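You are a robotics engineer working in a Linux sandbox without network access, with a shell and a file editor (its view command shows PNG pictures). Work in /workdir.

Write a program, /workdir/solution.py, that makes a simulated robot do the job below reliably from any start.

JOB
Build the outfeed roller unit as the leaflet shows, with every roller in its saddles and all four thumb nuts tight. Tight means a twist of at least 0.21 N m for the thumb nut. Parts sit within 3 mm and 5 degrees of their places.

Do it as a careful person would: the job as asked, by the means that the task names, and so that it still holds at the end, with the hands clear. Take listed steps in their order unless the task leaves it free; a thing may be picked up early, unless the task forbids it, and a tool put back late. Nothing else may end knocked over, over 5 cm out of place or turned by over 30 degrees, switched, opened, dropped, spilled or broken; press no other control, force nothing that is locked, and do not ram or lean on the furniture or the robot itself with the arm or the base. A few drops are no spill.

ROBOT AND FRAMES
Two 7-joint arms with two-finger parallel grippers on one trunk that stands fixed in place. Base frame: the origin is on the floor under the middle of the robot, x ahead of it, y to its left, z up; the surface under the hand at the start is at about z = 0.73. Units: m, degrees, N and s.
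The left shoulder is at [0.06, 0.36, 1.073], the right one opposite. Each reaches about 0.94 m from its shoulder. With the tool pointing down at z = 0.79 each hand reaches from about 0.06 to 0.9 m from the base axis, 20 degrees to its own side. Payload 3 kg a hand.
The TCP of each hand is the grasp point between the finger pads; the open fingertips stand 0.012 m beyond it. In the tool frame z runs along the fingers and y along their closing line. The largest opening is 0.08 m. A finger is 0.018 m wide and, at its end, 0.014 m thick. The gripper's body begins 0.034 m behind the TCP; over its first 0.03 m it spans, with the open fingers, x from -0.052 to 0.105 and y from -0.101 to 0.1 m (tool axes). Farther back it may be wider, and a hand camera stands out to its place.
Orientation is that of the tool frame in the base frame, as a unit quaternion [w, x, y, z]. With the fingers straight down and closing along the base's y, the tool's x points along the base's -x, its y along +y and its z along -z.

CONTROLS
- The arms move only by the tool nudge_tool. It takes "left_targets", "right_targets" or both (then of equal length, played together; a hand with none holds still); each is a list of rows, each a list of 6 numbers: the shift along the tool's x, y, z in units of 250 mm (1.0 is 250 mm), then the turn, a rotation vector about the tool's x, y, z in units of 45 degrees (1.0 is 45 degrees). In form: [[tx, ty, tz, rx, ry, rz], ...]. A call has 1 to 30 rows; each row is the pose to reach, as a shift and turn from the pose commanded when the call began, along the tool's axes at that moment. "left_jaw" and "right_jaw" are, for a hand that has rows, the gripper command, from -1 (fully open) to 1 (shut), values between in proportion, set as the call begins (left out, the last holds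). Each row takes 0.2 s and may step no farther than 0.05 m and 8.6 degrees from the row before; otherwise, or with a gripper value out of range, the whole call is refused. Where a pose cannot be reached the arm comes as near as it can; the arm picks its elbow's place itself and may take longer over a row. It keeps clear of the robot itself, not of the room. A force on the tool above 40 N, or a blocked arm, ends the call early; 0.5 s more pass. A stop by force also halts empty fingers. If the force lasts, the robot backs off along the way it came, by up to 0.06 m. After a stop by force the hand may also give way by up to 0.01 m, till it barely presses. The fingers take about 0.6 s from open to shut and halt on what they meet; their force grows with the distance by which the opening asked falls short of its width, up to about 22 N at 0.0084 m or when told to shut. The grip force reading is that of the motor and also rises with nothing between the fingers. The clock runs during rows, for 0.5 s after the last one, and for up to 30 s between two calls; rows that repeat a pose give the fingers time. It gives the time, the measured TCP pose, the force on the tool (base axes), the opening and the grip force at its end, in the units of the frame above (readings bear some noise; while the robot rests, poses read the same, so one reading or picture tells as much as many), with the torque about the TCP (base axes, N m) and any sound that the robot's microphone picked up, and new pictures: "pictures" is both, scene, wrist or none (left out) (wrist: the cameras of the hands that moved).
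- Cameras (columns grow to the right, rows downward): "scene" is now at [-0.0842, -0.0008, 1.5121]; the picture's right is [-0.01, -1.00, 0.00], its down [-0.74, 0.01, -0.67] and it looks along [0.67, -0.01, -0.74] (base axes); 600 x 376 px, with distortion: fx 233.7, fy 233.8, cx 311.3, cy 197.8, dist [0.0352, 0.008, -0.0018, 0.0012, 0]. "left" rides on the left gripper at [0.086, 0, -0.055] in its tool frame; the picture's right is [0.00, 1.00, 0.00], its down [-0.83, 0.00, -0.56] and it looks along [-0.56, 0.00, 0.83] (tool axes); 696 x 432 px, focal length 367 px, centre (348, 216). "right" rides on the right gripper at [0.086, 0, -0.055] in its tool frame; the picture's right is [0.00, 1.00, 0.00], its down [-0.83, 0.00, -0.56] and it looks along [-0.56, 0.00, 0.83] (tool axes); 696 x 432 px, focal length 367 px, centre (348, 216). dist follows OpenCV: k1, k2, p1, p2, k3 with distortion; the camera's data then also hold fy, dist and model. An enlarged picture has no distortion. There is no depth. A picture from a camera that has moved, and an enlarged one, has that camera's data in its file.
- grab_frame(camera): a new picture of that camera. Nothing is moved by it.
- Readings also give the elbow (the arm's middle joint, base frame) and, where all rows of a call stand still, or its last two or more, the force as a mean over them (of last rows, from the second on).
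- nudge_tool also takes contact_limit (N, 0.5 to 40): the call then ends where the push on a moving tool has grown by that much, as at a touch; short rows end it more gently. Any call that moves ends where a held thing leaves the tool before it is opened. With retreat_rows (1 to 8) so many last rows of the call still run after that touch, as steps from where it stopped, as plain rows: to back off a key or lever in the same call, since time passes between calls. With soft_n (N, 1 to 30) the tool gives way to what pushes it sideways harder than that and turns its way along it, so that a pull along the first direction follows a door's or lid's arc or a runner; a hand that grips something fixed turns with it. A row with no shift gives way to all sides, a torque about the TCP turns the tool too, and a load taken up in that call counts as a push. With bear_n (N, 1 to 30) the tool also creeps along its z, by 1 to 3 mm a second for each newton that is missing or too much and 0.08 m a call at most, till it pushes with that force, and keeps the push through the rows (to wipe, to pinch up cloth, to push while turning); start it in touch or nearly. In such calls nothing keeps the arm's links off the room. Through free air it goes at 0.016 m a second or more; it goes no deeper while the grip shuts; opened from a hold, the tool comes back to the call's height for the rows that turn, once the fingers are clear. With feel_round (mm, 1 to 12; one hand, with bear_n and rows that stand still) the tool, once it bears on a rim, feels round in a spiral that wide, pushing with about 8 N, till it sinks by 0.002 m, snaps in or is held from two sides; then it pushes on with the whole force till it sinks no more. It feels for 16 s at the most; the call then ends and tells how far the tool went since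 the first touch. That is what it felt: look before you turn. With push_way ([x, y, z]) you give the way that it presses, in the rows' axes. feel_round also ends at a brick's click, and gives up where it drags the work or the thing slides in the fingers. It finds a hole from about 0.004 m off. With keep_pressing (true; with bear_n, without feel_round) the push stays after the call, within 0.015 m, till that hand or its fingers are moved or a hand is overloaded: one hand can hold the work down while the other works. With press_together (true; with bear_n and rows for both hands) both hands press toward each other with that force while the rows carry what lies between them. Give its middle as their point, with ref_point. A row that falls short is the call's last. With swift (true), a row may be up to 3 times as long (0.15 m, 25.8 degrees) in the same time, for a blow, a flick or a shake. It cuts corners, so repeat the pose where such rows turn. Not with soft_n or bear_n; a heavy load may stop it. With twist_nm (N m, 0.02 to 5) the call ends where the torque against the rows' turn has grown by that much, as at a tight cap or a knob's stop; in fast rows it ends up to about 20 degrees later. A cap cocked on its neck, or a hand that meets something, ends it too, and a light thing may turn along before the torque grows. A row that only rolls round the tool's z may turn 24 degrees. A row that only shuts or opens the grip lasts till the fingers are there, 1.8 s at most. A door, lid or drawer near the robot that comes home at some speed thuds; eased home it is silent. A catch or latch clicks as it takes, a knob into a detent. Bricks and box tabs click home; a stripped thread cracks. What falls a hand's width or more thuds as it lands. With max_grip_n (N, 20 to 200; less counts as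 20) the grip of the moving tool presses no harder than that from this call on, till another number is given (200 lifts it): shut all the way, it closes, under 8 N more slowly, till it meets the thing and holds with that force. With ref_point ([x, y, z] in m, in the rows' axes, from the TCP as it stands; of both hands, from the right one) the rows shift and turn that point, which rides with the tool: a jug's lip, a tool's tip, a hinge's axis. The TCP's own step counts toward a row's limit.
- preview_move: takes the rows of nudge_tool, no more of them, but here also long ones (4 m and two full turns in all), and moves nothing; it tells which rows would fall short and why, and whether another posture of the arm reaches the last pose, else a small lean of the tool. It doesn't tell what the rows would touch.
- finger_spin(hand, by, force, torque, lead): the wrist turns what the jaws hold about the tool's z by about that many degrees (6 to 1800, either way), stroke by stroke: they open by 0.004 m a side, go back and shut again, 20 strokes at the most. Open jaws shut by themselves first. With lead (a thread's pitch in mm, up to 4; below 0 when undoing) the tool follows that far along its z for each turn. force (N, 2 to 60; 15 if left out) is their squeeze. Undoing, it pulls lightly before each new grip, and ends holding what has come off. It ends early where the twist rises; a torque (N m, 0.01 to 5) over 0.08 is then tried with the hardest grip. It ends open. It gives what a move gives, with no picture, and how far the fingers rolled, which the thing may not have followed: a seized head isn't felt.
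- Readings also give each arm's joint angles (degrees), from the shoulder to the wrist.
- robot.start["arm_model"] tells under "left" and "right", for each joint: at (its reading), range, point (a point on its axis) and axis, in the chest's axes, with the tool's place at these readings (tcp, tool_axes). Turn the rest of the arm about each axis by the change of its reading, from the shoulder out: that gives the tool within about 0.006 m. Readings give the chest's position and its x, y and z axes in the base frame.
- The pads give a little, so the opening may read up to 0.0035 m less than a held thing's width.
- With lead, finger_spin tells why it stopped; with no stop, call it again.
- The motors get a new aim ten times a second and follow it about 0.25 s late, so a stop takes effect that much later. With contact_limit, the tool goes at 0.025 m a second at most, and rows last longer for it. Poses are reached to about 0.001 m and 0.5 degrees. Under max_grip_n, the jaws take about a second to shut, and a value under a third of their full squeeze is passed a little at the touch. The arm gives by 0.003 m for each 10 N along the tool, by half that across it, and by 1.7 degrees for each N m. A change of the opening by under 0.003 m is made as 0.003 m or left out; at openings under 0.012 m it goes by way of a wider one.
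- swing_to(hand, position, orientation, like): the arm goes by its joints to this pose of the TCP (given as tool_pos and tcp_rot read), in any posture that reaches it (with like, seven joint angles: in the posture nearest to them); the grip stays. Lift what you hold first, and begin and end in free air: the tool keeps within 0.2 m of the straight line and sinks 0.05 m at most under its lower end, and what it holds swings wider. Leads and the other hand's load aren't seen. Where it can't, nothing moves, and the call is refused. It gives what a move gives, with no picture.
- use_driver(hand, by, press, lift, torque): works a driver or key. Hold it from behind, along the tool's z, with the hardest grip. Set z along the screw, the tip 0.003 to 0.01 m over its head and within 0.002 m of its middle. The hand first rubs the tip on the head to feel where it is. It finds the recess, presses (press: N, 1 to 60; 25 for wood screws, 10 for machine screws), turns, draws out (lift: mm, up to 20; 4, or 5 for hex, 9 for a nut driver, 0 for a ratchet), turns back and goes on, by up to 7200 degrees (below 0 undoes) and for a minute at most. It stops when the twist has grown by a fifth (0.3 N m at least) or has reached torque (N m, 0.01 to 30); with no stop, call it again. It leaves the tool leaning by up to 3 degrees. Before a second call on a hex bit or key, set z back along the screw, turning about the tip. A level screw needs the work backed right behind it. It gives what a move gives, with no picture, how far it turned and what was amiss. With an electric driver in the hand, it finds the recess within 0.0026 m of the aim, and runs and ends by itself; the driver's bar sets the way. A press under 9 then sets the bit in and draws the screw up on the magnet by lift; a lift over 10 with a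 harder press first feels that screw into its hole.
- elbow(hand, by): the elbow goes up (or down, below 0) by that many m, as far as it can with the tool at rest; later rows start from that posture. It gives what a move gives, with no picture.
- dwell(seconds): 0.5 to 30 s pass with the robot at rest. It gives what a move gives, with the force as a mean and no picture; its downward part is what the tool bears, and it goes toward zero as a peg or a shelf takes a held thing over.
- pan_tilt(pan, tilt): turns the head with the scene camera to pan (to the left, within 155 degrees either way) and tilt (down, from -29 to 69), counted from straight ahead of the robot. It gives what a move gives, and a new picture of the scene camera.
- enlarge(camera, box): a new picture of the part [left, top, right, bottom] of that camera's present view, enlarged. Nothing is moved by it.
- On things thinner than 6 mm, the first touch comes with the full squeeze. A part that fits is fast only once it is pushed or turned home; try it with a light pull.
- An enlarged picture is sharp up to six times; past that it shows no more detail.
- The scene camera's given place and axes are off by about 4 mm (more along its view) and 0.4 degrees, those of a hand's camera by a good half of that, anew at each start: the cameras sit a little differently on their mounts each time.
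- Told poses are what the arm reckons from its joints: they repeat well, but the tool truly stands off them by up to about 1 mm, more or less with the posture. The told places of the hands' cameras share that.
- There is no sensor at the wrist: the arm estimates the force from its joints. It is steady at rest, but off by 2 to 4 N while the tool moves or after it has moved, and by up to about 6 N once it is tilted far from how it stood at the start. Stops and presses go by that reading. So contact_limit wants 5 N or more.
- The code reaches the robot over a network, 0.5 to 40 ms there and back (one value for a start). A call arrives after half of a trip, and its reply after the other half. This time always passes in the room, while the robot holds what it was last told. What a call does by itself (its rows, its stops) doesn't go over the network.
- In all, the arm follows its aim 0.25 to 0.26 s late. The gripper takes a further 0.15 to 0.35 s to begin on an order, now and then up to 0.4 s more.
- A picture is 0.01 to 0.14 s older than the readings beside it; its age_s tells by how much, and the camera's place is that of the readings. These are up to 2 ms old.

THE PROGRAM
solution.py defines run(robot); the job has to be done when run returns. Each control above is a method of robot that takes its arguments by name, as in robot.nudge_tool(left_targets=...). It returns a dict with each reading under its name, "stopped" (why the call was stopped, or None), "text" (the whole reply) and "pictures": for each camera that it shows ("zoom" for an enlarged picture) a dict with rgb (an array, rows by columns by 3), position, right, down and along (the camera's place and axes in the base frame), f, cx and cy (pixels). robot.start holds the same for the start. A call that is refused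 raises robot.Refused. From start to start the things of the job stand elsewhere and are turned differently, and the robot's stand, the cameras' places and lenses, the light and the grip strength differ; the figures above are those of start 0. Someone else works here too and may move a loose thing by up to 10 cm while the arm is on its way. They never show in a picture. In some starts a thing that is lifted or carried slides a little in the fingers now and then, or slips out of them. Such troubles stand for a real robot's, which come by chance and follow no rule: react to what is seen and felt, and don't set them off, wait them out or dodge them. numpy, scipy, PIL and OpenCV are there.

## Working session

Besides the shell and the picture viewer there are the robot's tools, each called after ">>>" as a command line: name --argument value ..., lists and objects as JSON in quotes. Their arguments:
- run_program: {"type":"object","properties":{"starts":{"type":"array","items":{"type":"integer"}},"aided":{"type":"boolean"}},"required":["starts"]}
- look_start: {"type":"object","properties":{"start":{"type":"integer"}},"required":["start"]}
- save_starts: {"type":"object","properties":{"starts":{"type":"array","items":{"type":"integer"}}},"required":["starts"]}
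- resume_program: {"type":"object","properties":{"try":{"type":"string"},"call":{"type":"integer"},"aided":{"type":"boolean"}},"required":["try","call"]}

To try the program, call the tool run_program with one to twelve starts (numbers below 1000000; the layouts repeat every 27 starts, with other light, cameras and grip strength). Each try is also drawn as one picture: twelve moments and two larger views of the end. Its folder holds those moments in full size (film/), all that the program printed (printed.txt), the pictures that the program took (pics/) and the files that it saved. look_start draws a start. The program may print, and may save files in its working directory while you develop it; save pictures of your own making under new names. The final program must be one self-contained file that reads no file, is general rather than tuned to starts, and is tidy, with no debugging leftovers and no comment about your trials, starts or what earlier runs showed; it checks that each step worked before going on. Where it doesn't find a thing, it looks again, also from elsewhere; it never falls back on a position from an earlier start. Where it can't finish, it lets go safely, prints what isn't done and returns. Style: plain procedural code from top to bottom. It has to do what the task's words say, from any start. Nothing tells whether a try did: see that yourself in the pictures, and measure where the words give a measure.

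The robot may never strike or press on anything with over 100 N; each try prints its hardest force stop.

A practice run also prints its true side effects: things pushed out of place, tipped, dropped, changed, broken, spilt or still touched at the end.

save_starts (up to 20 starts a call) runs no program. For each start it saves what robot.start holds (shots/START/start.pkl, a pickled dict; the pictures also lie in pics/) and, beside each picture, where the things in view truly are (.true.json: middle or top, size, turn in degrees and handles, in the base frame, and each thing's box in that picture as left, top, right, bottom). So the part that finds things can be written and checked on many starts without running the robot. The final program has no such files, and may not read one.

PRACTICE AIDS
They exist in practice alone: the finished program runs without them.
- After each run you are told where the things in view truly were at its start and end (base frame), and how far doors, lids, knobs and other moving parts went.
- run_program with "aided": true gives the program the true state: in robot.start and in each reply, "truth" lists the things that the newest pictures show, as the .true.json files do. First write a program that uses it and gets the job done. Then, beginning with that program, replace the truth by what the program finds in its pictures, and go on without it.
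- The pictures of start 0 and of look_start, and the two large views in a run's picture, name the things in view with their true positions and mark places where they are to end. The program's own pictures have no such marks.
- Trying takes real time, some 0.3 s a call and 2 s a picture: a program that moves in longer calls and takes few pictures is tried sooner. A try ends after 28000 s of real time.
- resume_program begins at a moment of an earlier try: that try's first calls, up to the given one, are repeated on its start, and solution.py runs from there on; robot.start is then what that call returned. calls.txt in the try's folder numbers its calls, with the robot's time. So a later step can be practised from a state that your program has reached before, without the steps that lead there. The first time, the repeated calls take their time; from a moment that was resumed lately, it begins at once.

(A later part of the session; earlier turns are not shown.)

```bash
cd /workdir; cat src/l_job.py src/c_parts.py src/f_motion.py
```

```text
# ---------------------------------------------------------------- the job

def new_job(robot):
    """All that the program knows, as it stands at the start."""
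    start = robot.start
    job = Record(robot=robot, readings=dict(start), hand="right", chance=np.random.default_rng(0),
                 things=[], base=None, floor=TABLE, load=None, last_seen=None, tried=[],
                 shoulders={}, mounts={}, corrections={}, shots={}, lenses={})
    for hand in HANDS:
        job.shoulders[hand] = np.add(start["arm_model"][hand]["point"][0], start["chest position"])
        job.mounts[hand] = inverse(tool_pose(job, hand)) @ camera_pose(start["pictures"][hand])
        job.corrections[hand], job.shots[hand] = np.eye(4), []
        job.lenses[hand] = in_tool_frame(tool_view(job, hand, start["pictures"][hand]))
    return job


def fit_all(job, model):
    """Seats all parts of a kind, the nearest first, but those last that give trouble. Tells whether that worked."""
    searches = 0
    for _ in range(12 + 6 * model.count):
        if not job.base.seen and not survey(job, job.base.pose[:3, 3]):
            break
        if job.last_seen is not None:
            search_near(job, model)
        if not free_seats(job, model):
            break
        if all(part.tries >= 6 for part in loose_parts(job, model)):
            if searches == 4:
                break
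            searches += 1
            search(job, model)
        parts = loose_parts(job, model)
        if parts:
            fit_part(job, min(parts, key=lambda part: (part.tries // 3, distance(part.pose, job.base.pose))))
    return not free_seats(job, model)


def build(job):
    """Goes through the leaflet's steps, as far as they succeed."""
    middle = overview(job)
    if not survey(job, middle) and not survey(job, middle, 0.33, 0.6):
        return
    for model in PARTS:
        if not fit_all(job, model):
            return
    for nut in things_of(job, NUT):
        if not nut.tight:
            tighten(job, nut)


def clear_hands(job):
    """Sets down what is still held, and takes both arms away from the work."""
    for hand in (job.hand, other_hand(job.hand)):
        try:
            if job.load is not None:
                set_down(job, hand)
            park(job, hand)
        except Exception as trouble:
            print(f"The {hand} hand may not be clear: {trouble!r}")
            job.load = None


def report(job):
    counts = {model.name: len(free_seats(job, model)) for model in PARTS}
    missing = [f"{count} x {name} not in place" for name, count in counts.items() if count]
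    missing += ["a thumb nut not tight" for nut in things_of(job, NUT) if nut.seat is not None and not nut.tight]
    print("Not done: " + ", ".join(missing) if missing else "The roller unit is built and its thumb nuts are tight.")


def run(robot):
    job = new_job(robot)
    try:
        for hand in HANDS:
            park(job, hand)
            calibrate(job, hand, [doubled_picture(job, hand)])
        build(job)
    except Exception as trouble:
        print("Stopped:", repr(trouble))
    clear_hands(job)
    report(job)


# ---------------------------------------------------------------- the things (mm; x along each, z up as built)
# outline, tint, rests and doubt serve the search: the rough shape from above, the weights of the logarithms of red,
# green and blue that pick a thing out, the ways it may lie, and how far off a first guess may be. seats are the
# places in the base's frame, and entry is how far over its seat a part begins to fit. holds tell where the fingers
# may take a part: the middle, the way across, the width, and how far beyond the TCP that middle may lie. spare holds
# are for a long part that is hemmed in.

def turns(axis, angles):
    return turn(axis, np.array(angles, float))


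def combined(*sets):
    """Every product of one matrix from each set."""
    result = sets[0]
    for more in sets[1:]:
        result = (result[:, None] @ more[None]).reshape((-1,) + more.shape[1:])
    return result


def bars(name, apart, length, height):
    """Two wooden bars side by side, on which parts lie ready."""
    middles = (-apart / 2, apart / 2)
    tops = [edge for x in middles for edge in rectangle(x, height / 2, 12, length)]
    solids = [block((x - 6, x + 6), (-length / 2, length / 2), (-height / 2, height / 2)) for x in middles]
    return shape(name, solids, tops, 4)


STUDS = grid((-128, 128), (-74, 74))
POCKETS = (-93, -31, 31, 93)
HALF_TURNS = turns(Z, (0, 180))
TILTS = np.r_[[np.eye(3)], turns(X, (-28, 28)), turns(Y, (-28, 28))]

BASE = shape(
    "base", [block((-148, 148), (-90, 90), (-18, 0))] + [rod((x, y, 0), (x, y, 49), 7.7) for x, y in STUDS],
    prism([(148, -17.2), (148, -0.8)], 180) + [edge for x, y in STUDS for edge in ring((x, y, 50.6), Z, 6.1, 8)], 7,
    count=1, outline=rectangle(0, 0, 296, 180), tint=(0, 0, 0), rests=turns(Z, (0, -1, 1)), doubt=(5, 5, 10))

RAIL = shape(
    "side rail",
    [block((-144, 144), (-13, 13), (-17, 4.3))] + [block((s * 112, s * 144), (-13, 13), (-17, 17)) for s in (-1, 1)],
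    prism([(143.7, -16.7), (143.7, 16.7), (112.2, 16.7), (112.2, 4.6)], 25.8)
    + [edge for x in POCKETS for edge in rectangle(x, 4, 25, 17)]
    + [edge for x, z in grid((-128, 128), (-16.7, 16.7)) for edge in ring((x, 0, z), Z, 9, 8)], 4,
    count=2, outline=rectangle(0, 7, 288, 25), tint=(5, -10, 5), doubt=(15, 7.5, 12.5),
    rests=combined(turns(Z, (0, -1, 1)), turns(X, (0, 90, 180, 270))),
    symmetries=HALF_TURNS, seats=frame(grid((0,), (-74, 74), (17,)) * MM), entry=51 * MM,
    holds=[((0, 0, -6), Y, 26, 8), ((0, 0, -6.3), Z, 21.3, 8), ((0, 0, -6.3), -Z, 21.3, 8)],
    spare=[((128, y, z), way, 32, 12.5) for y in (-8, 0, 8) for z in (10, 14) for way in (X, -X)])

SADDLE = shape(
    "saddle", [block((-12, 12), (-8, 8), (-11, 0))] + [block((s * 5.6, s * 12), (-8, 8), (-11, 11)) for s in (-1, 1)],
    prism([(11.9, -10.7), (11.9, 10.7), (5.6, 10.7), (5.6, -0.2)], 15.85), 2.5,
    count=8, outline=None, tint=(-0.6, 0, 1.6), doubt=(5, 5, 10),
    rests=combined(turns(Z, range(0, 360, 15)), TILTS, np.r_[turns(X, (0, 90, 180)), turns(Y, (90,))]),
    symmetries=HALF_TURNS, seats=frame(grid(POCKETS, (-74, 74), (23,)) * MM), entry=10 * MM,
    holds=[((0, 0, 0), across, width, 15) for across, width in ((Y, 16), (X, 24), (Z, 22), (-Z, 22))])

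ROLLER = shape(
    "roller", [rod((-55, 0, 0), (55, 0, 0), 36.2)] + [rod((s * 60, 0, 0), (s * 81.5, 0, 0), 9.85) for s in (-1, 1)],
    [edge for s in (-1, 1) for edge in ring((s * 56.1, 0, 0), X, 34.3, 20) + ring((s * 81.6, 0, 0), X, 9.5, 8)], 5,
    count=4, outline=rectangle(0, 0, 112, 37) + [((s * 62, y, 0), (s * 82, y, 0)) for s, y in grid((-1, 1), (-5, 5))],
    tint=(0, 0, 0), doubt=(10, 5, 10), rests=combined(turns(Z, (0, -2, 2)), turns(Y, (0, -7, 7))),
    symmetries=combined(HALF_TURNS, turns(X, range(-42, 43, 6))),
    seats=frame(grid(POCKETS, (0,), (28,)) * MM, turn(Z, 90)), entry=11 * MM,
    holds=[((0, 0, 0), Y, 36, 6)], spare=[((x, 0, 0), Y, 36, 10) for x in range(-42, 43, 14)])

KEEPER = shape(
    "keeper strip", [block((-144, 144), (-11, 11), (-4, 4))],
    prism([(143.7, -3.7), (143.7, 3.7)], 21.9)
    + [edge for x in (-128, 128) for edge in ring((x, 0, 3.7), Z, 9.5, 10)], 4,
    count=2, outline=rectangle(0, 3, 288, 23), tint=(-4, 4, 0), doubt=(10, 5, 10),
    rests=combined(turns(Z, (0, -1, 1)), turns(Y, (0, -2, 2))),
    symmetries=HALF_TURNS, seats=frame(grid((0,), (-74, 74), (38,)) * MM), entry=17 * MM,
    holds=[((-62, 0, 0), Y, 22, 10)], spare=[((x, 0, 0), Y, 22, 10) for x in range(-90, 91, 30)])

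NUT = shape(
    "thumb nut", [rod((0, 0, -1.6), (0, 0, 7), 29.3), rod((0, 0, -7.5), (0, 0, -2), 16)],
    ring((0, 0, 7.5), Z, 28.3, 24) + ring((0, 0, -2.1), Z, 29, 24) + ring((0, 0, -7.5), Z, 16, 14)
    + ring((0, 0, 7.5), Z, 7.8, 10) + ring((0, 0, -7.5), Z, 7.8, 10), 3,
    count=4, outline=None, tint=(0.5, 0.5, -1), doubt=(5, 5, 10),
    rests=np.r_[turns(X, (0, 180)), combined(turns(Z, range(0, 360, 30)), turns(X, (18, 36, 90, 155)))],
    symmetries=turns(Z, range(0, 360, 10)), seats=frame(np.c_[STUDS, [49.5] * 4] * MM), entry=8.5 * MM,
    holds=[((0, 0, 0), Y, 29, 10)])

PARTS = (RAIL, SADDLE, ROLLER, KEEPER, NUT)
STRIPS = (RAIL, KEEPER)

RACK, STICKS = bars("roller rack", 145, 258, 21), bars("sticks", 180, 100, 10)
MAT = shape("mat", [block((-400, 400), (-180, 180), (-30, 0))], rectangle(0, 0, 800, 360), 12)
LEAFLET = shape("leaflet", [block((-215, 215), (-150, 150), (-6, 0))], rectangle(0, 0, 420, 297), 12)

FINGERS = shape("open fingers", [block((-20, 20), (-100, 100), (-120, -110))], [
    np.add(edge, 40 * Y) * (1, side, 1) for side in (-1, 1) for edge in (
        ((6.5, 1, 11.38), (6.5, 8, 11.38)), ((-8.9, 0.5, -5.58), (-8.9, 7.5, -5.58)),
        ((8.76, 0.5, -5.58), (8.76, 7.5, -5.58)), ((-8.75, 0, -6), (-8.75, 0, 0)), ((-8.75, 0, 5), (-8.75, 0, 8)),
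        ((5, 0, 11.9), (2, 0, 11.9)), ((-2, 0, 11.9), (-5, 0, 11.9)), ((8.75, 9.48, -5.5), (8.75, 9.48, 7)),
        ((7, 8.4, -5.58), (-7, 8.4, -5.58)))], 1)


# ---------------------------------------------------------------- moving the arms

HANDS = ("left", "right")
SIDE = {"left": 1, "right": -1}
DOWN = np.diag([-1.0, 1.0, -1.0])
FULL_OPENING = 0.08


class Stuck(Exception):
    """An arm can't be got out of the way."""


def other_hand(hand):
    return HANDS[hand == "left"]


def note(job, reply):
    job.readings.update(reply)
    return reply


def tool_pose(job, hand):
    w, x, y, z = job.readings[hand + "_tcp_rot"]
    return frame(job.readings[hand + "_tool_pos"], Rotation.from_quat([x, y, z, w]).as_matrix())


def opening(job, hand):
    return job.readings[hand + "_grip_width"]


def tool_turn(yaw=0, pitch=0):
    """Fingers down, with the camera towards the robot at yaw 0; pitch lifts the camera's side."""
    return turn(Z, yaw) @ DOWN @ turn(Y, pitch)


def between(start, end, step=0.045, swing=8.0):
    """The poses that lead from one pose to another in steps of at most that many metres and degrees."""
    shift, twist = (end - start)[:3, 3], Rotation.from_matrix(end[:3, :3] @ start[:3, :3].T).as_rotvec()
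    count = int(max(np.linalg.norm(shift) / step, np.degrees(np.linalg.norm(twist)) / swing)) + 1
    shares = np.arange(1, count + 1)[:, None] / count
    return list(frame(start[:3, 3] + shares * shift, rotation_by(shares * twist) @ start[:3, :3]))


def rows_to(job, hand, poses):
    relative = inverse(tool_pose(job, hand)) @ np.array(poses)
    twists = Rotation.from_matrix(relative[:, :3, :3]).as_rotvec(degrees=True)
    return np.c_[relative[:, :3, 3] / 0.25, twists / 45].tolist()


def jaw_order(hand, width):
    return {} if width is None else {hand + "_jaw": float(np.clip(1 - 2 * width / FULL_OPENING, -1, 1))}


def move(job, hand, *goals, width=None, step=0.045, **options):
    """Takes the tool through the goals. Tells whether it got to the last one without a stop."""
    poses = []
    for start, end in zip((tool_pose(job, hand),) + goals, goals):
        poses += between(start, end, step)
    poses.append(poses[-1])
    for part in np.array_split(poses, (len(poses) + 29) // 30):
        rows = {hand + "_targets": rows_to(job, hand, part)}
        reply = note(job, job.robot.nudge_tool(**rows, **jaw_order(hand, width), **options))
        if reply["stopped"] or distance(tool_pose(job, hand), part[-1]) > 6 * MM:
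            return False
    return True


def set_jaws(job, hand, width, **options):
    note(job, job.robot.nudge_tool(**{hand + "_targets": [[0] * 6]}, **jaw_order(hand, width), **options))
    return opening(job, hand)
```

```bash
cd /workdir; cat src/b_shapes.py src/d_edges.py src/e_search.py
```

```text
# ---------------------------------------------------------------- shapes (given in mm)

def block(xs, ys, zs):
    """A convex solid: its corners, and its faces as normals and offsets."""
    low, high = np.sort([xs, ys, zs]).T * MM
    return Record(corners=grid(xs, ys, zs) * MM, normals=np.r_[np.eye(3), -np.eye(3)], offsets=np.r_[high, -low],
                  radius=None)


def spokes(axis, count):
    return turn(axis, np.arange(count) * 360 / count) @ np.roll(axis, 1)


def rod(start, end, diameter):
    """A cylinder along a coordinate axis, as a convex solid."""
    start, end, radius = np.multiply(start, MM), np.multiply(end, MM), diameter / 2 * MM
    axis = unit(end - start)
    out = spokes(axis, 16)
    return Record(corners=np.r_[start + radius * out, end + radius * out], normals=np.r_[out, [axis, -axis]],
                  offsets=np.r_[out @ start + 0.98 * radius, axis @ end, -axis @ start],
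                  radius=radius, start=start, end=end, axis=axis)


def loop(corners):
    return list(zip(corners, np.roll(corners, -1, axis=0)))


def ring(middle, axis, diameter, count=16):
    return loop(middle + spokes(axis, count) * diameter / 2 / np.cos(np.pi / count))


def rectangle(x, z, length, width):
    return loop(np.array([(-1, -1, 0), (1, -1, 0), (1, 1, 0), (-1, 1, 0)]) * (length / 2, width / 2, 0) + (x, 0, z))


def prism(half_profile, width):
    """The edges of a shape with a mirrored (x, z) profile, drawn out along y."""
    profile = half_profile + [(-x, z) for x, z in half_profile[::-1]]
    near, far = (np.array([(x, y, z) for x, z in profile]) for y in (-width / 2, width / 2))
    return loop(near) + loop(far) + list(zip(near, far))


def shape(name, solids, edges, spacing, **more):
    """Solids hide things and collide; the edges, as points with directions, are what pictures show."""
    points, tangents = [], []
    for start, end in np.array(edges, float):
        count = max(1, round(np.linalg.norm(end - start) / spacing))
        points += [(start + (end - start) * (i + 0.5) / count) * MM for i in range(count)]
        tangents += [unit(end - start)] * count
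    corners = np.concatenate([solid.corners for solid in solids])
    return Record(name=name, solids=solids, points=np.array(points), tangents=np.array(tangents), corners=corners,
                  spacing=spacing * MM, size=np.ptp(corners, axis=0), **more)


def moved_solid(solid, pose):
    normals = solid.normals @ pose[:3, :3].T
    moved = Record(corners=apply(pose, solid.corners), normals=normals, offsets=solid.offsets + normals @ pose[:3, 3],
                   radius=solid.radius)
    if solid.radius:
        moved.start, moved.end = apply(pose, np.array([solid.start, solid.end]))
        moved.axis = pose[:3, :3] @ solid.axis
    return moved


def compound(members):
    """One shape made of several, each given with its pose."""
    return Record(solids=[moved_solid(solid, pose) for model, pose in members for solid in model.solids],
                  points=np.concatenate([apply(pose, model.points) for model, pose in members]),
                  tangents=np.concatenate([model.tangents @ pose[:3, :3].T for model, pose in members]),
                  spacing=5 * MM, size=members[0][0].size)


def inside(model, points, margin=0):
    within = [np.all(points @ solid.normals.T <= solid.offsets + margin, axis=-1) for solid in model.solids]
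    return np.any(within, axis=0)


# ---------------------------------------------------------------- fitting shapes to pictures

def camera_pose(picture):
    axes = np.array([picture["right"], picture["down"], picture["along"]]).T
    return frame(picture["position"], Rotation.from_matrix(axes).as_matrix())


def logarithm(image):
    """In the logarithm of a picture, what lies in shadow keeps its contrast."""
    return np.log(image + np.float32(15))


def make_view(picture, correction=np.eye(4)):
    """A picture, also in ever halved sizes, with its camera's pose and a mask of where it may be used."""
    pose = camera_pose(picture) @ correction
    levels = [np.ascontiguousarray(picture["rgb"], np.uint8)]
    for _ in range(4):
        levels.append(np.uint8(np.round(np.exp(cv2.pyrDown(logarithm(levels[-1]))) - 15)))
    return Record(levels=levels, pose=pose, eye=pose[:3, 3], focal=picture["f"],
                  centre=np.array([picture["cx"], picture["cy"]]) - 0.5, open=np.ones(levels[0].shape[:2], np.uint8))


def masked_view(view, bodies):
    """The view without what these convex bodies, given by their corners, cover."""
    mask = view.open.copy()
    for corners in bodies:
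        cv2.fillConvexPoly(mask, cv2.convexHull(project(view, corners)[0].astype(np.int32)), 0)
    return Record(**{**vars(view), "open": mask})


def moved_view(view, change):
    pose = change @ view.pose
    return Record(**{**vars(view), "pose": pose, "eye": pose[:3, 3]})


def project(view, points):
    """Pixels and depths of points."""
    local = (points - view.eye) @ view.pose[:3, :3]
    depth = np.maximum(local[..., 2], 0.005)
    return local[..., :2] / depth[..., None] * view.focal + view.centre, depth


def in_sight(view, pixels):
    height, width = view.open.shape
    inside = np.all((pixels > 3) & (pixels < (width - 4, height - 4)), axis=-1)
    columns, rows = np.where(inside[..., None], pixels, 0).astype(int).T
    return inside & (view.open[rows, columns].T > 0)


def hidden(solids, points, eye):
    """Tells which points lie behind the solids, seen from the eye."""
    behind = np.zeros(np.broadcast_shapes(points.shape, eye.shape)[:-1], bool)
    starts, rays = (np.swapaxes(vectors, -1, -2).astype(np.float32) for vectors in (points, eye - points))
    for solid in solids:
        normals = solid.normals.astype(np.float32)
        room = (solid.offsets - 0.4 * MM).astype(np.float32)[:, None] - normals @ starts
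        rate = normals @ rays + 1e-12
        meet = room / rate
        behind |= np.where(rate < 0, meet, 0).max(-2).clip(0) < np.where(rate > 0, meet, 1).min(-2)
    return behind


def visible_edges(model, poses, eye):
    """Edge points and directions of a shape at several poses, and which of them face the eye."""
    local_eye = apply(inverse(poses), eye[None])
    points = [np.broadcast_to(model.points, (len(poses),) + model.points.shape)]
    tangents = [model.tangents]
    for solid in (solid for solid in model.solids if solid.radius):
        away = local_eye - solid.start
        away = away - (away @ solid.axis)[..., None] * solid.axis
        ratio = np.minimum(solid.radius / np.linalg.norm(away, axis=-1, keepdims=True), 1)
        count = max(2, round(np.linalg.norm(solid.end - solid.start) / model.spacing))
        spine = solid.start + np.outer((np.arange(count) + 0.5) / count, solid.end - solid.start)
        for side in (-1, 1):
            out = unit(away) * ratio + side * np.cross(solid.axis, unit(away)) * np.sqrt(1 - ratio ** 2)
            points.append(spine + solid.radius * out)
            tangents.append(np.tile(solid.axis, (count, 1)))
    points, tangents = np.concatenate(points, axis=1), np.concatenate(tangents)
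    world, along = apply(poses, points), tangents @ np.swapaxes(poses[:, :3, :3], 1, 2)
    across_view = np.linalg.norm(np.cross(along, unit(world - eye)), axis=-1) > 0.25
    return world, along, across_view & ~hidden(model.solids, points, local_eye)


def match_edges(view, model, pose, reach, screens=()):
    """Looks to both sides of each edge point for the picture's edge. Gives the points, the normals of the
    planes in which they are seen, how far they lie off these planes, the edges' strengths (0 to 1), and which
    of them run along the shape."""
    points, tangents, seen = (a[0] for a in visible_edges(model, pose[None], view.eye))
    seen &= in_sight(view, project(view, points)[0])
    for other in screens:
        back = inverse(other.pose)
        seen &= ~hidden(other.model.solids, apply(back, points), apply(back, view.eye[None]))
    points, tangents = points[seen], tangents[seen]
    if not len(points):
        return points, points, np.zeros(0), np.zeros(0), np.zeros(0, bool)
    pixels, depth = project(view, points)
    ahead = project(view, points + tangents * MM)[0] - pixels
    along = unit(ahead)
    across = along[:, ::-1] * (-1, 1)
    step = np.maximum(reach * view.focal / depth / 7, 0.7)
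    stride = np.maximum(np.linalg.norm(ahead, axis=1) * min(model.spacing / MM, 3) / 6, 0.7)
    level = int(np.clip(np.log2(np.median(step) * 1.2), 0, 4))
    offsets = np.arange(-9, 10)
    spots = (pixels[:, None, None] + (across * step[:, None])[:, None, None] * offsets[:, None, None]
             + (along * stride[:, None])[:, None, None] * np.arange(-2, 3)[:, None]) / 2 ** level
    strips = cv2.remap(view.levels[level], spots.reshape(len(points), -1, 2).astype(np.float32), None,
                       cv2.INTER_LINEAR, borderMode=cv2.BORDER_REPLICATE).reshape(len(points), 19, 5, 3)
    slopes = logarithm(strips[:, 2:]) - logarithm(strips[:, :-2])
    clean = np.maximum(np.linalg.norm(slopes.mean(2), axis=-1) - 0.7 * np.linalg.norm(slopes.std(2), axis=-1), 0)
    light = strips.mean(2)
    contrast = np.linalg.norm(light[:, 2:] - light[:, :-2], axis=-1)
    before, middle, after = contrast[:, :-2], contrast[:, 1:-1], contrast[:, 2:]
    peaks = (middle >= before) & (middle > after)
    strength = peaks * clean[:, 1:-1] / (clean[:, 1:-1] + 0.08)
    where = offsets[2:-2] + np.clip((after - before) / (2 * (2 * middle - before - after) + 1e-9), -0.5, 0.5)
    misses = where * (step * depth / view.focal)[:, None]
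    wide = np.maximum(reach, 2 * depth / view.focal)[:, None]
    best = np.arange(len(points)), np.argmax(strength * clean[:, 1:-1] ** 0.25 * np.exp(-(misses / wide) ** 2), axis=1)
    found = pixels + across * (where[best] * step)[:, None]
    rays = np.c_[(found - view.centre) / view.focal, np.ones(len(found))] @ view.pose[:3, :3].T
    normals = unit(np.cross(rays, tangents))
    lengthwise = abs(tangents @ pose[:3, 0]) > 0.9
    return points, normals, np.sum(normals * (points - view.eye), axis=1), strength[best], lengthwise


def gather_edges(views, model, pose, reach, screens=()):
    return [np.concatenate(a) for a in zip(*(match_edges(view, model, pose, reach, screens) for view in views))]


def fit(views, model, pose, reaches=(3, 2, 1.2, 0.8), trust=(20, 20, 20, 30, 30, 30), prior=None, screens=(),
        pivot=(0, 0, 0)):
    """Moves a shape till its edges lie on those of the pictures. Reaches are in mm; trust is how far (mm at the pivot,
    then degrees, in the base's axes) the pose is expected to be from the prior. Neighbouring edge points err alike, so
    a view counts as a dozen of them at most."""
    prior = pose if prior is None else prior
    stiffness = 1 / np.r_[np.multiply(trust[:3], MM), np.radians(trust[3:])] ** 2
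    for reach in np.multiply(reaches, MM):
        points, normals, misses, strength, _ = gather_edges(views, model, pose, reach, screens)
        middle, expected = ((either @ frame(pivot))[:3, 3] for either in (pose, prior))
        slopes = np.c_[normals, np.cross(points - middle, normals)]
        drift = np.r_[middle - expected, Rotation.from_matrix(pose[:3, :3] @ prior[:3, :3].T).as_rotvec()]
        worth = strength ** 2 / max(np.sum(strength ** 2) / (12 * len(views)), 1) / (0.5 * reach) ** 2
        change = np.zeros(6)
        for tolerance in np.array([1, 0.6, 0.4, 0.35]) * reach:
            weights = worth / (1 + ((misses + slopes @ change) / tolerance) ** 2) ** 2
            change = -np.linalg.solve(slopes.T * weights @ slopes + np.diag(stiffness),
                                      slopes.T @ (weights * misses) + stiffness * drift)
        pose = frame(middle + change[:3], rotation_by(change[3:])) @ shifted(pose, -middle)
    return pose


def agreement(misses, strength, tolerance):
    return strength * np.exp(-0.5 * (misses / tolerance) ** 2)


def judged(views, model, pose, screens=(), tolerance=0.6 * MM):
    """A shape at a pose as a find, with the number of its edge points in view and how well the pictures support them,
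    from 0 to 1. Of a long one, the ends weigh as much as the sides."""
    _, _, misses, strength, lengthwise = gather_edges(views, model, pose, 1.5 * tolerance, screens)
    agreed = agreement(misses, strength, tolerance)
    if model.size[0] < 0.1:
        support = agreed.sum() / max(len(agreed), 15)
    else:
        support = np.sqrt(np.prod([agreed[group].sum() / max(group.sum(), 6) for group in (lengthwise, ~lengthwise)]))
    return Record(model=model, pose=pose, support=support, edges=len(agreed), seat=None, tries=0, tight=False)


def shows(view, part, screens):
    """Tells whether one view bears a part out: a long one along its sides, a small one by edges of all directions."""
    _, normals, misses, strength, lengthwise = match_edges(view, part.model, part.pose, 0.9 * MM, screens)
    weights = lengthwise[:, None] if part.model.outline else (normals @ view.pose[:3, :3] @ spokes(Z, 12).T) ** 4
    return np.min(agreement(misses, strength, 0.6 * MM) @ weights / (weights.sum(0) + 2)) > 0.39


def fits(views, model, starts, screens=(), tolerance=0.6 * MM, **how):
    """Fits a shape from several starts, and gives the fits as things. Screens are things that may hide it."""
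    points = apply(starts[0], model.points[::4])
    screens = [other for other in screens if inside(other.model, apply(inverse(other.pose), points), 0.025).any()]
    poses = [fit(views, model, start, screens=screens, **how) for start in starts]
    return [judged(views, model, pose, screens, tolerance) for pose in poses]


def best_fit(*what, **how):
    return max(fits(*what, **how), key=lambda find: find.support)


# ---------------------------------------------------------------- finding the parts

TABLE = 0.73
CELL = 2.5 * MM
CORNER = np.array([0.25, -0.75])
CELLS = (330, 600)
BINS = 12


def pixel_size(view, place):
    return np.linalg.norm(place - view.eye) / view.focal


def level_for(view, place, size):
    """The level of a view's pyramid whose pixels come nearest to that size at that place."""
    return int(np.clip(np.log2(size / pixel_size(view, place)) + 0.5, 0, 4))


def from_above(view, image, height):
    """A picture (at any level of its pyramid) laid on the level grid at that height, and where it is valid."""
    lens = np.array([[view.focal, 0, view.centre[0]], [0, view.focal, view.centre[1]], [0, 0, 1]])
    mapping = lens @ view.pose[:3, :3].T @ np.c_[Y * CELL, X * CELL, np.r_[CORNER, height] - view.eye]
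    scale = 2.0 ** np.round(np.log2(image.shape[1] / view.open.shape[1]))
    laid = cv2.warpPerspective(image, np.diag([scale, scale, 1]) @ mapping, CELLS[::-1],
                               flags=cv2.INTER_LINEAR | cv2.WARP_INVERSE_MAP, borderMode=cv2.BORDER_REPLICATE)
    valid = cv2.warpPerspective(view.open, mapping, CELLS[::-1], flags=cv2.INTER_NEAREST | cv2.WARP_INVERSE_MAP)
    near = cv2.circle(np.zeros(CELLS, np.uint8), tuple(((view.eye[:2] - CORNER) / CELL)[::-1].astype(int).tolist()),
                      int(1.6 * max(view.eye[2] - height, 0) / CELL), 1, -1)
    return laid, cv2.erode(valid & near, np.ones((3, 3)))


def directed_edges(image):
    """For each direction of edge (counted from the rows' way towards the columns'), its strength from 0 to 1."""
    down, right = (cv2.Sobel(image, cv2.CV_32F, *order, scale=0.25) for order in ((0, 1), (1, 0)))
    dd, rr, dr = (cv2.GaussianBlur(cv2.transform(product, np.ones((1, 3))), (3, 3), 0.6)
                  for product in (down * down, right * right, down * right))
    slopes = [np.sqrt(np.maximum(dd * np.float32(s * s) + rr * np.float32(c * c) - dr * np.float32(2 * s * c), 0))
              for s, c in ((np.sin(a), np.cos(a)) for a in np.arange(BINS) * np.pi / BINS)]
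    clean = np.maximum(np.array(slopes) - 1.5 * np.roll(slopes, BINS // 2, axis=0), 0)
    return clean / (clean + 0.12)


def direction_bin(along):
    return np.round(np.arctan2(along[..., 1], along[..., 0]) / np.pi * BINS).astype(int) % BINS


def best_peaks(scores, apart, count):
    """The cells of the highest local maxima."""
    rows, columns = np.nonzero((scores >= cv2.dilate(scores, np.ones((apart, apart)))) & (scores > 0))
    order = np.argsort(-scores[rows, columns])[:count]
    return list(zip(rows[order], columns[order]))


def plan_of(views, height, tint):
    """Seen from above: the edges that the views agree on at that height, and last where they show a tint."""
    total, count = np.zeros((BINS + 1,) + CELLS, np.float32), np.zeros(CELLS, np.float32)
    for view in views:
        level = level_for(view, np.r_[view.eye[:2], height], 0.7 * CELL)
        laid, valid = from_above(view, logarithm(view.levels[level]), height)
        left, top, wide, high = cv2.boundingRect(valid)
        part = slice(top, top + high), slice(left, left + wide)
        if min(wide, high) > 4:
            layers = [cv2.dilate(edges, np.ones((2, 2))) for edges in directed_edges(laid[part])]
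            total[(...,) + part] += np.array(layers + [np.clip(laid[part] @ np.float32(tint), 0, 1)]) * valid[part]
            count += valid
    return np.pad((255 * total / (count + 0.2)).astype(np.uint8), ((0, 0), (80, 80), (80, 80)))


def outline_seeds(views, model, top):
    """Poses at which a long part's outline lies on edges and its middle has its tint, the likeliest first."""
    flat = shape("outline", model.solids, model.outline, 10)
    outline, tangents = flat.points, flat.tangents
    spine = np.outer(np.linspace(-0.48, 0.48, len(outline) // 2), X * model.size[0])
    best, choice = np.zeros(CELLS, np.float32), np.zeros(CELLS + (2,))
    for height in TABLE - model.corners[:, 2].min() + np.arange(0, top, 9 * MM):
        plan = plan_of(views, height + outline[0, 2], model.tint)
        for yaw in np.arange(0, 180, 0.7 / model.size[0]):
            cells = np.round(np.r_[outline, spine] @ turn(Z, yaw).T / CELL).astype(int) + 80
            layers = np.r_[direction_bin(tangents @ turn(Z, yaw).T), [BINS] * len(spine)]
            score = np.zeros(CELLS, np.uint16)
            for (row, column, _), layer in zip(cells, layers):
                score += plan[layer, row:row + CELLS[0], column:column + CELLS[1]]
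            better = score > best
            best[better], choice[better] = score[better], (height, yaw)
    return [frame(np.r_[CORNER + np.multiply(cell, CELL), choice[cell][0]], turn(Z, choice[cell][1]))
            for cell in best_peaks(best, 9, 6 + 6 * model.count)]


def tint_seeds(views, model, maps, top):
    """Places just over a surface where several views show a patch of a small part's tint, the likeliest first."""
    patches = []
    for view in views:
        below = np.r_[view.eye[:2], TABLE]
        level = level_for(view, below, 2 * MM)
        size = model.size[0] / pixel_size(view, below) / 2 ** level
        tint = cv2.GaussianBlur(logarithm(view.levels[level]) @ np.float32(model.tint), (0, 0), size / 10)
        steps = np.round(1.1 * size * spokes(Z, 16)[:, :2]).astype(int)
        around = np.sort([np.roll(tint, step, (0, 1)) for step in steps], axis=0)
        stands_out = np.clip(tint - (around[9] + around[13]) / 2, 0, None)
        patches.append(cv2.GaussianBlur(stands_out / (stands_out + 0.4), (0, 0), size / 5))
    heights, scores = TABLE + np.arange(0.008, top, 0.006), []
    lowest, highest = (cv2.resize(level, CELLS[::-1], interpolation=cv2.INTER_NEAREST)
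                       for level in (maps.fine, maps.coarse))
    for height in heights:
        laid, valid = (np.array(a) for a in zip(*(from_above(v, patch, height) for v, patch in zip(views, patches))))
        seen = laid * valid
        score = np.sort(seen, axis=0)[-2] + seen.sum(0) / (valid.sum(0, dtype=np.float32) + 0.5)
        scores.append(score * (height > lowest) * (height < highest + 0.024))
    return [frame(np.r_[CORNER + np.multiply(cell, CELL), heights[np.argmax([score[cell] for score in scores])]])
            for cell in best_peaks(np.max(scores, axis=0), 7, 12 + 5 * model.count)]


def seeing(views, model, pose, count):
    """The views that show a part best."""
    shares = [in_sight(view, project(view, apply(pose, model.corners))[0]).mean() for view in views]
    order = np.argsort([pixel_size(view, pose[:3, 3]) / (share + 0.01) for view, share in zip(views, shares)])
    return [views[i] for i in order[:count] if shares[i] >= (0.25 if model.outline else 0.9)]


def likely_poses(views, model, seed):
    """Tries a part in all its rests around a seed; gives the poses whose edges the views show best."""
    poses, scores, place = seed @ frame(rotation=model.rests), 0, seed[:3, 3]
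    shifts = grid(*[np.arange(-reach, reach + 0.1, 2.5) * MM for reach in model.doubt]) @ seed[:3, :3].T
    for view in views:
        level = level_for(view, place, (1.6 if model.outline else 0.9) * MM)
        points, tangents, seen = visible_edges(model, poses, view.eye)
        pixels = project(view, points)[0]
        seen &= in_sight(view, pixels)
        if not seen.any(axis=1).all():
            continue
        directions = direction_bin((project(view, points + tangents * MM)[0] - pixels)[..., ::-1])[seen]
        spots = np.round(pixels[seen] / 2 ** level).astype(int)
        moves = np.round((project(view, place + shifts)[0] - project(view, place)[0]) / 2 ** level).astype(int)
        low = spots.min(0) + moves.min(0) - 2
        wide, high = (spots.max(0) + moves.max(0) + 3 - low).tolist()
        window = cv2.warpAffine(view.levels[level], np.c_[np.eye(2), -low], (wide, high),
                                borderMode=cv2.BORDER_REPLICATE)
        strength = np.array([cv2.GaussianBlur(cv2.dilate(edges, np.ones((2, 2))), (3, 3), 0)
                             for edges in directed_edges(logarithm(window))])
        moves, back = np.unique(moves @ (1, wide), return_inverse=True)
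        indices = np.split(directions * wide * high + (spots - low) @ (1, wide), np.cumsum(seen.sum(1))[:-1])
        sums = np.array([strength.ravel()[index[:, None] + moves].sum(0) for index in indices])
        scores = scores + (sums / np.sqrt(seen.sum(1, keepdims=True) + 10))[:, back]
    if not np.ndim(scores):
        return []
    return [shifted(poses[i], shifts[scores[i].argmax()]) for i in np.argsort(-scores.max(1))[:6]]


def is_sunk(find, things, depth=3.5 * MM):
    """Tells whether a find reaches that deep into the table, the mat or the base."""
    corners = apply(find.pose, find.model.corners)
    grounds = [thing for thing in things if thing.model in (MAT, BASE)]
    return corners[:, 2].min() < TABLE - depth or any(
        inside(ground.model, apply(inverse(ground.pose), corners), -depth).any() for ground in grounds)


def likeliest(finds, things):
    """Of several readings of one place, the one that explains most edges well and doesn't sink into the ground."""
    most = max(find.edges for find in finds) + 1
    return max(finds, key=lambda find: find.support * np.sqrt(find.edges / most) - 0.25 * is_sunk(find, things))


def identify(views, model, seed, screens):
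    """The thing that fits best near a seed, whichever way it lies; None where the views don't show that place."""
    views = seeing(views, model, seed, 4)
    starts = likely_poses(views, model, seed)
    if len(views) < 2 or not starts:
        return None
    rough = likeliest(fits(views, model, starts, screens, reaches=(3, 2, 1.2)), screens)
    if not model.outline and rough.support > 0.35 and (distance(rough.pose, seed) > 4 * MM or is_sunk(rough, screens)):
        middle = rough.pose[:3, 3] + 0.01 * Z * is_sunk(rough, screens)
        starts = likely_poses(views, model, frame(middle, seed[:3, :3]))
        rough = likeliest(fits(views, model, starts + [rough.pose], screens, reaches=(3, 2, 1.2)), screens)
    return best_fit(views, model, [rough.pose], screens, reaches=(1.2, 0.8, 0.6))


def is_borne_out(views, find, screens):
    """Tells whether a view shows a find all by itself, and a strip also shows its colour along its middle."""
    if not any(shows(view, find, screens) for view in seeing(views, find.model, find.pose, 5)):
        return False
    if find.model not in STRIPS:
        return True
    spine, tints = apply(find.pose, np.outer(np.linspace(-0.48, 0.48, 40), X * find.model.size[0])), []
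    for view in views:
        pixels = project(view, spine)[0]
        columns, rows = pixels[in_sight(view, pixels)].astype(int).T
        tints += list(logarithm(view.levels[0][rows, columns]) @ find.model.tint)
    return len(tints) > 0 and np.median(tints) > -0.1
```

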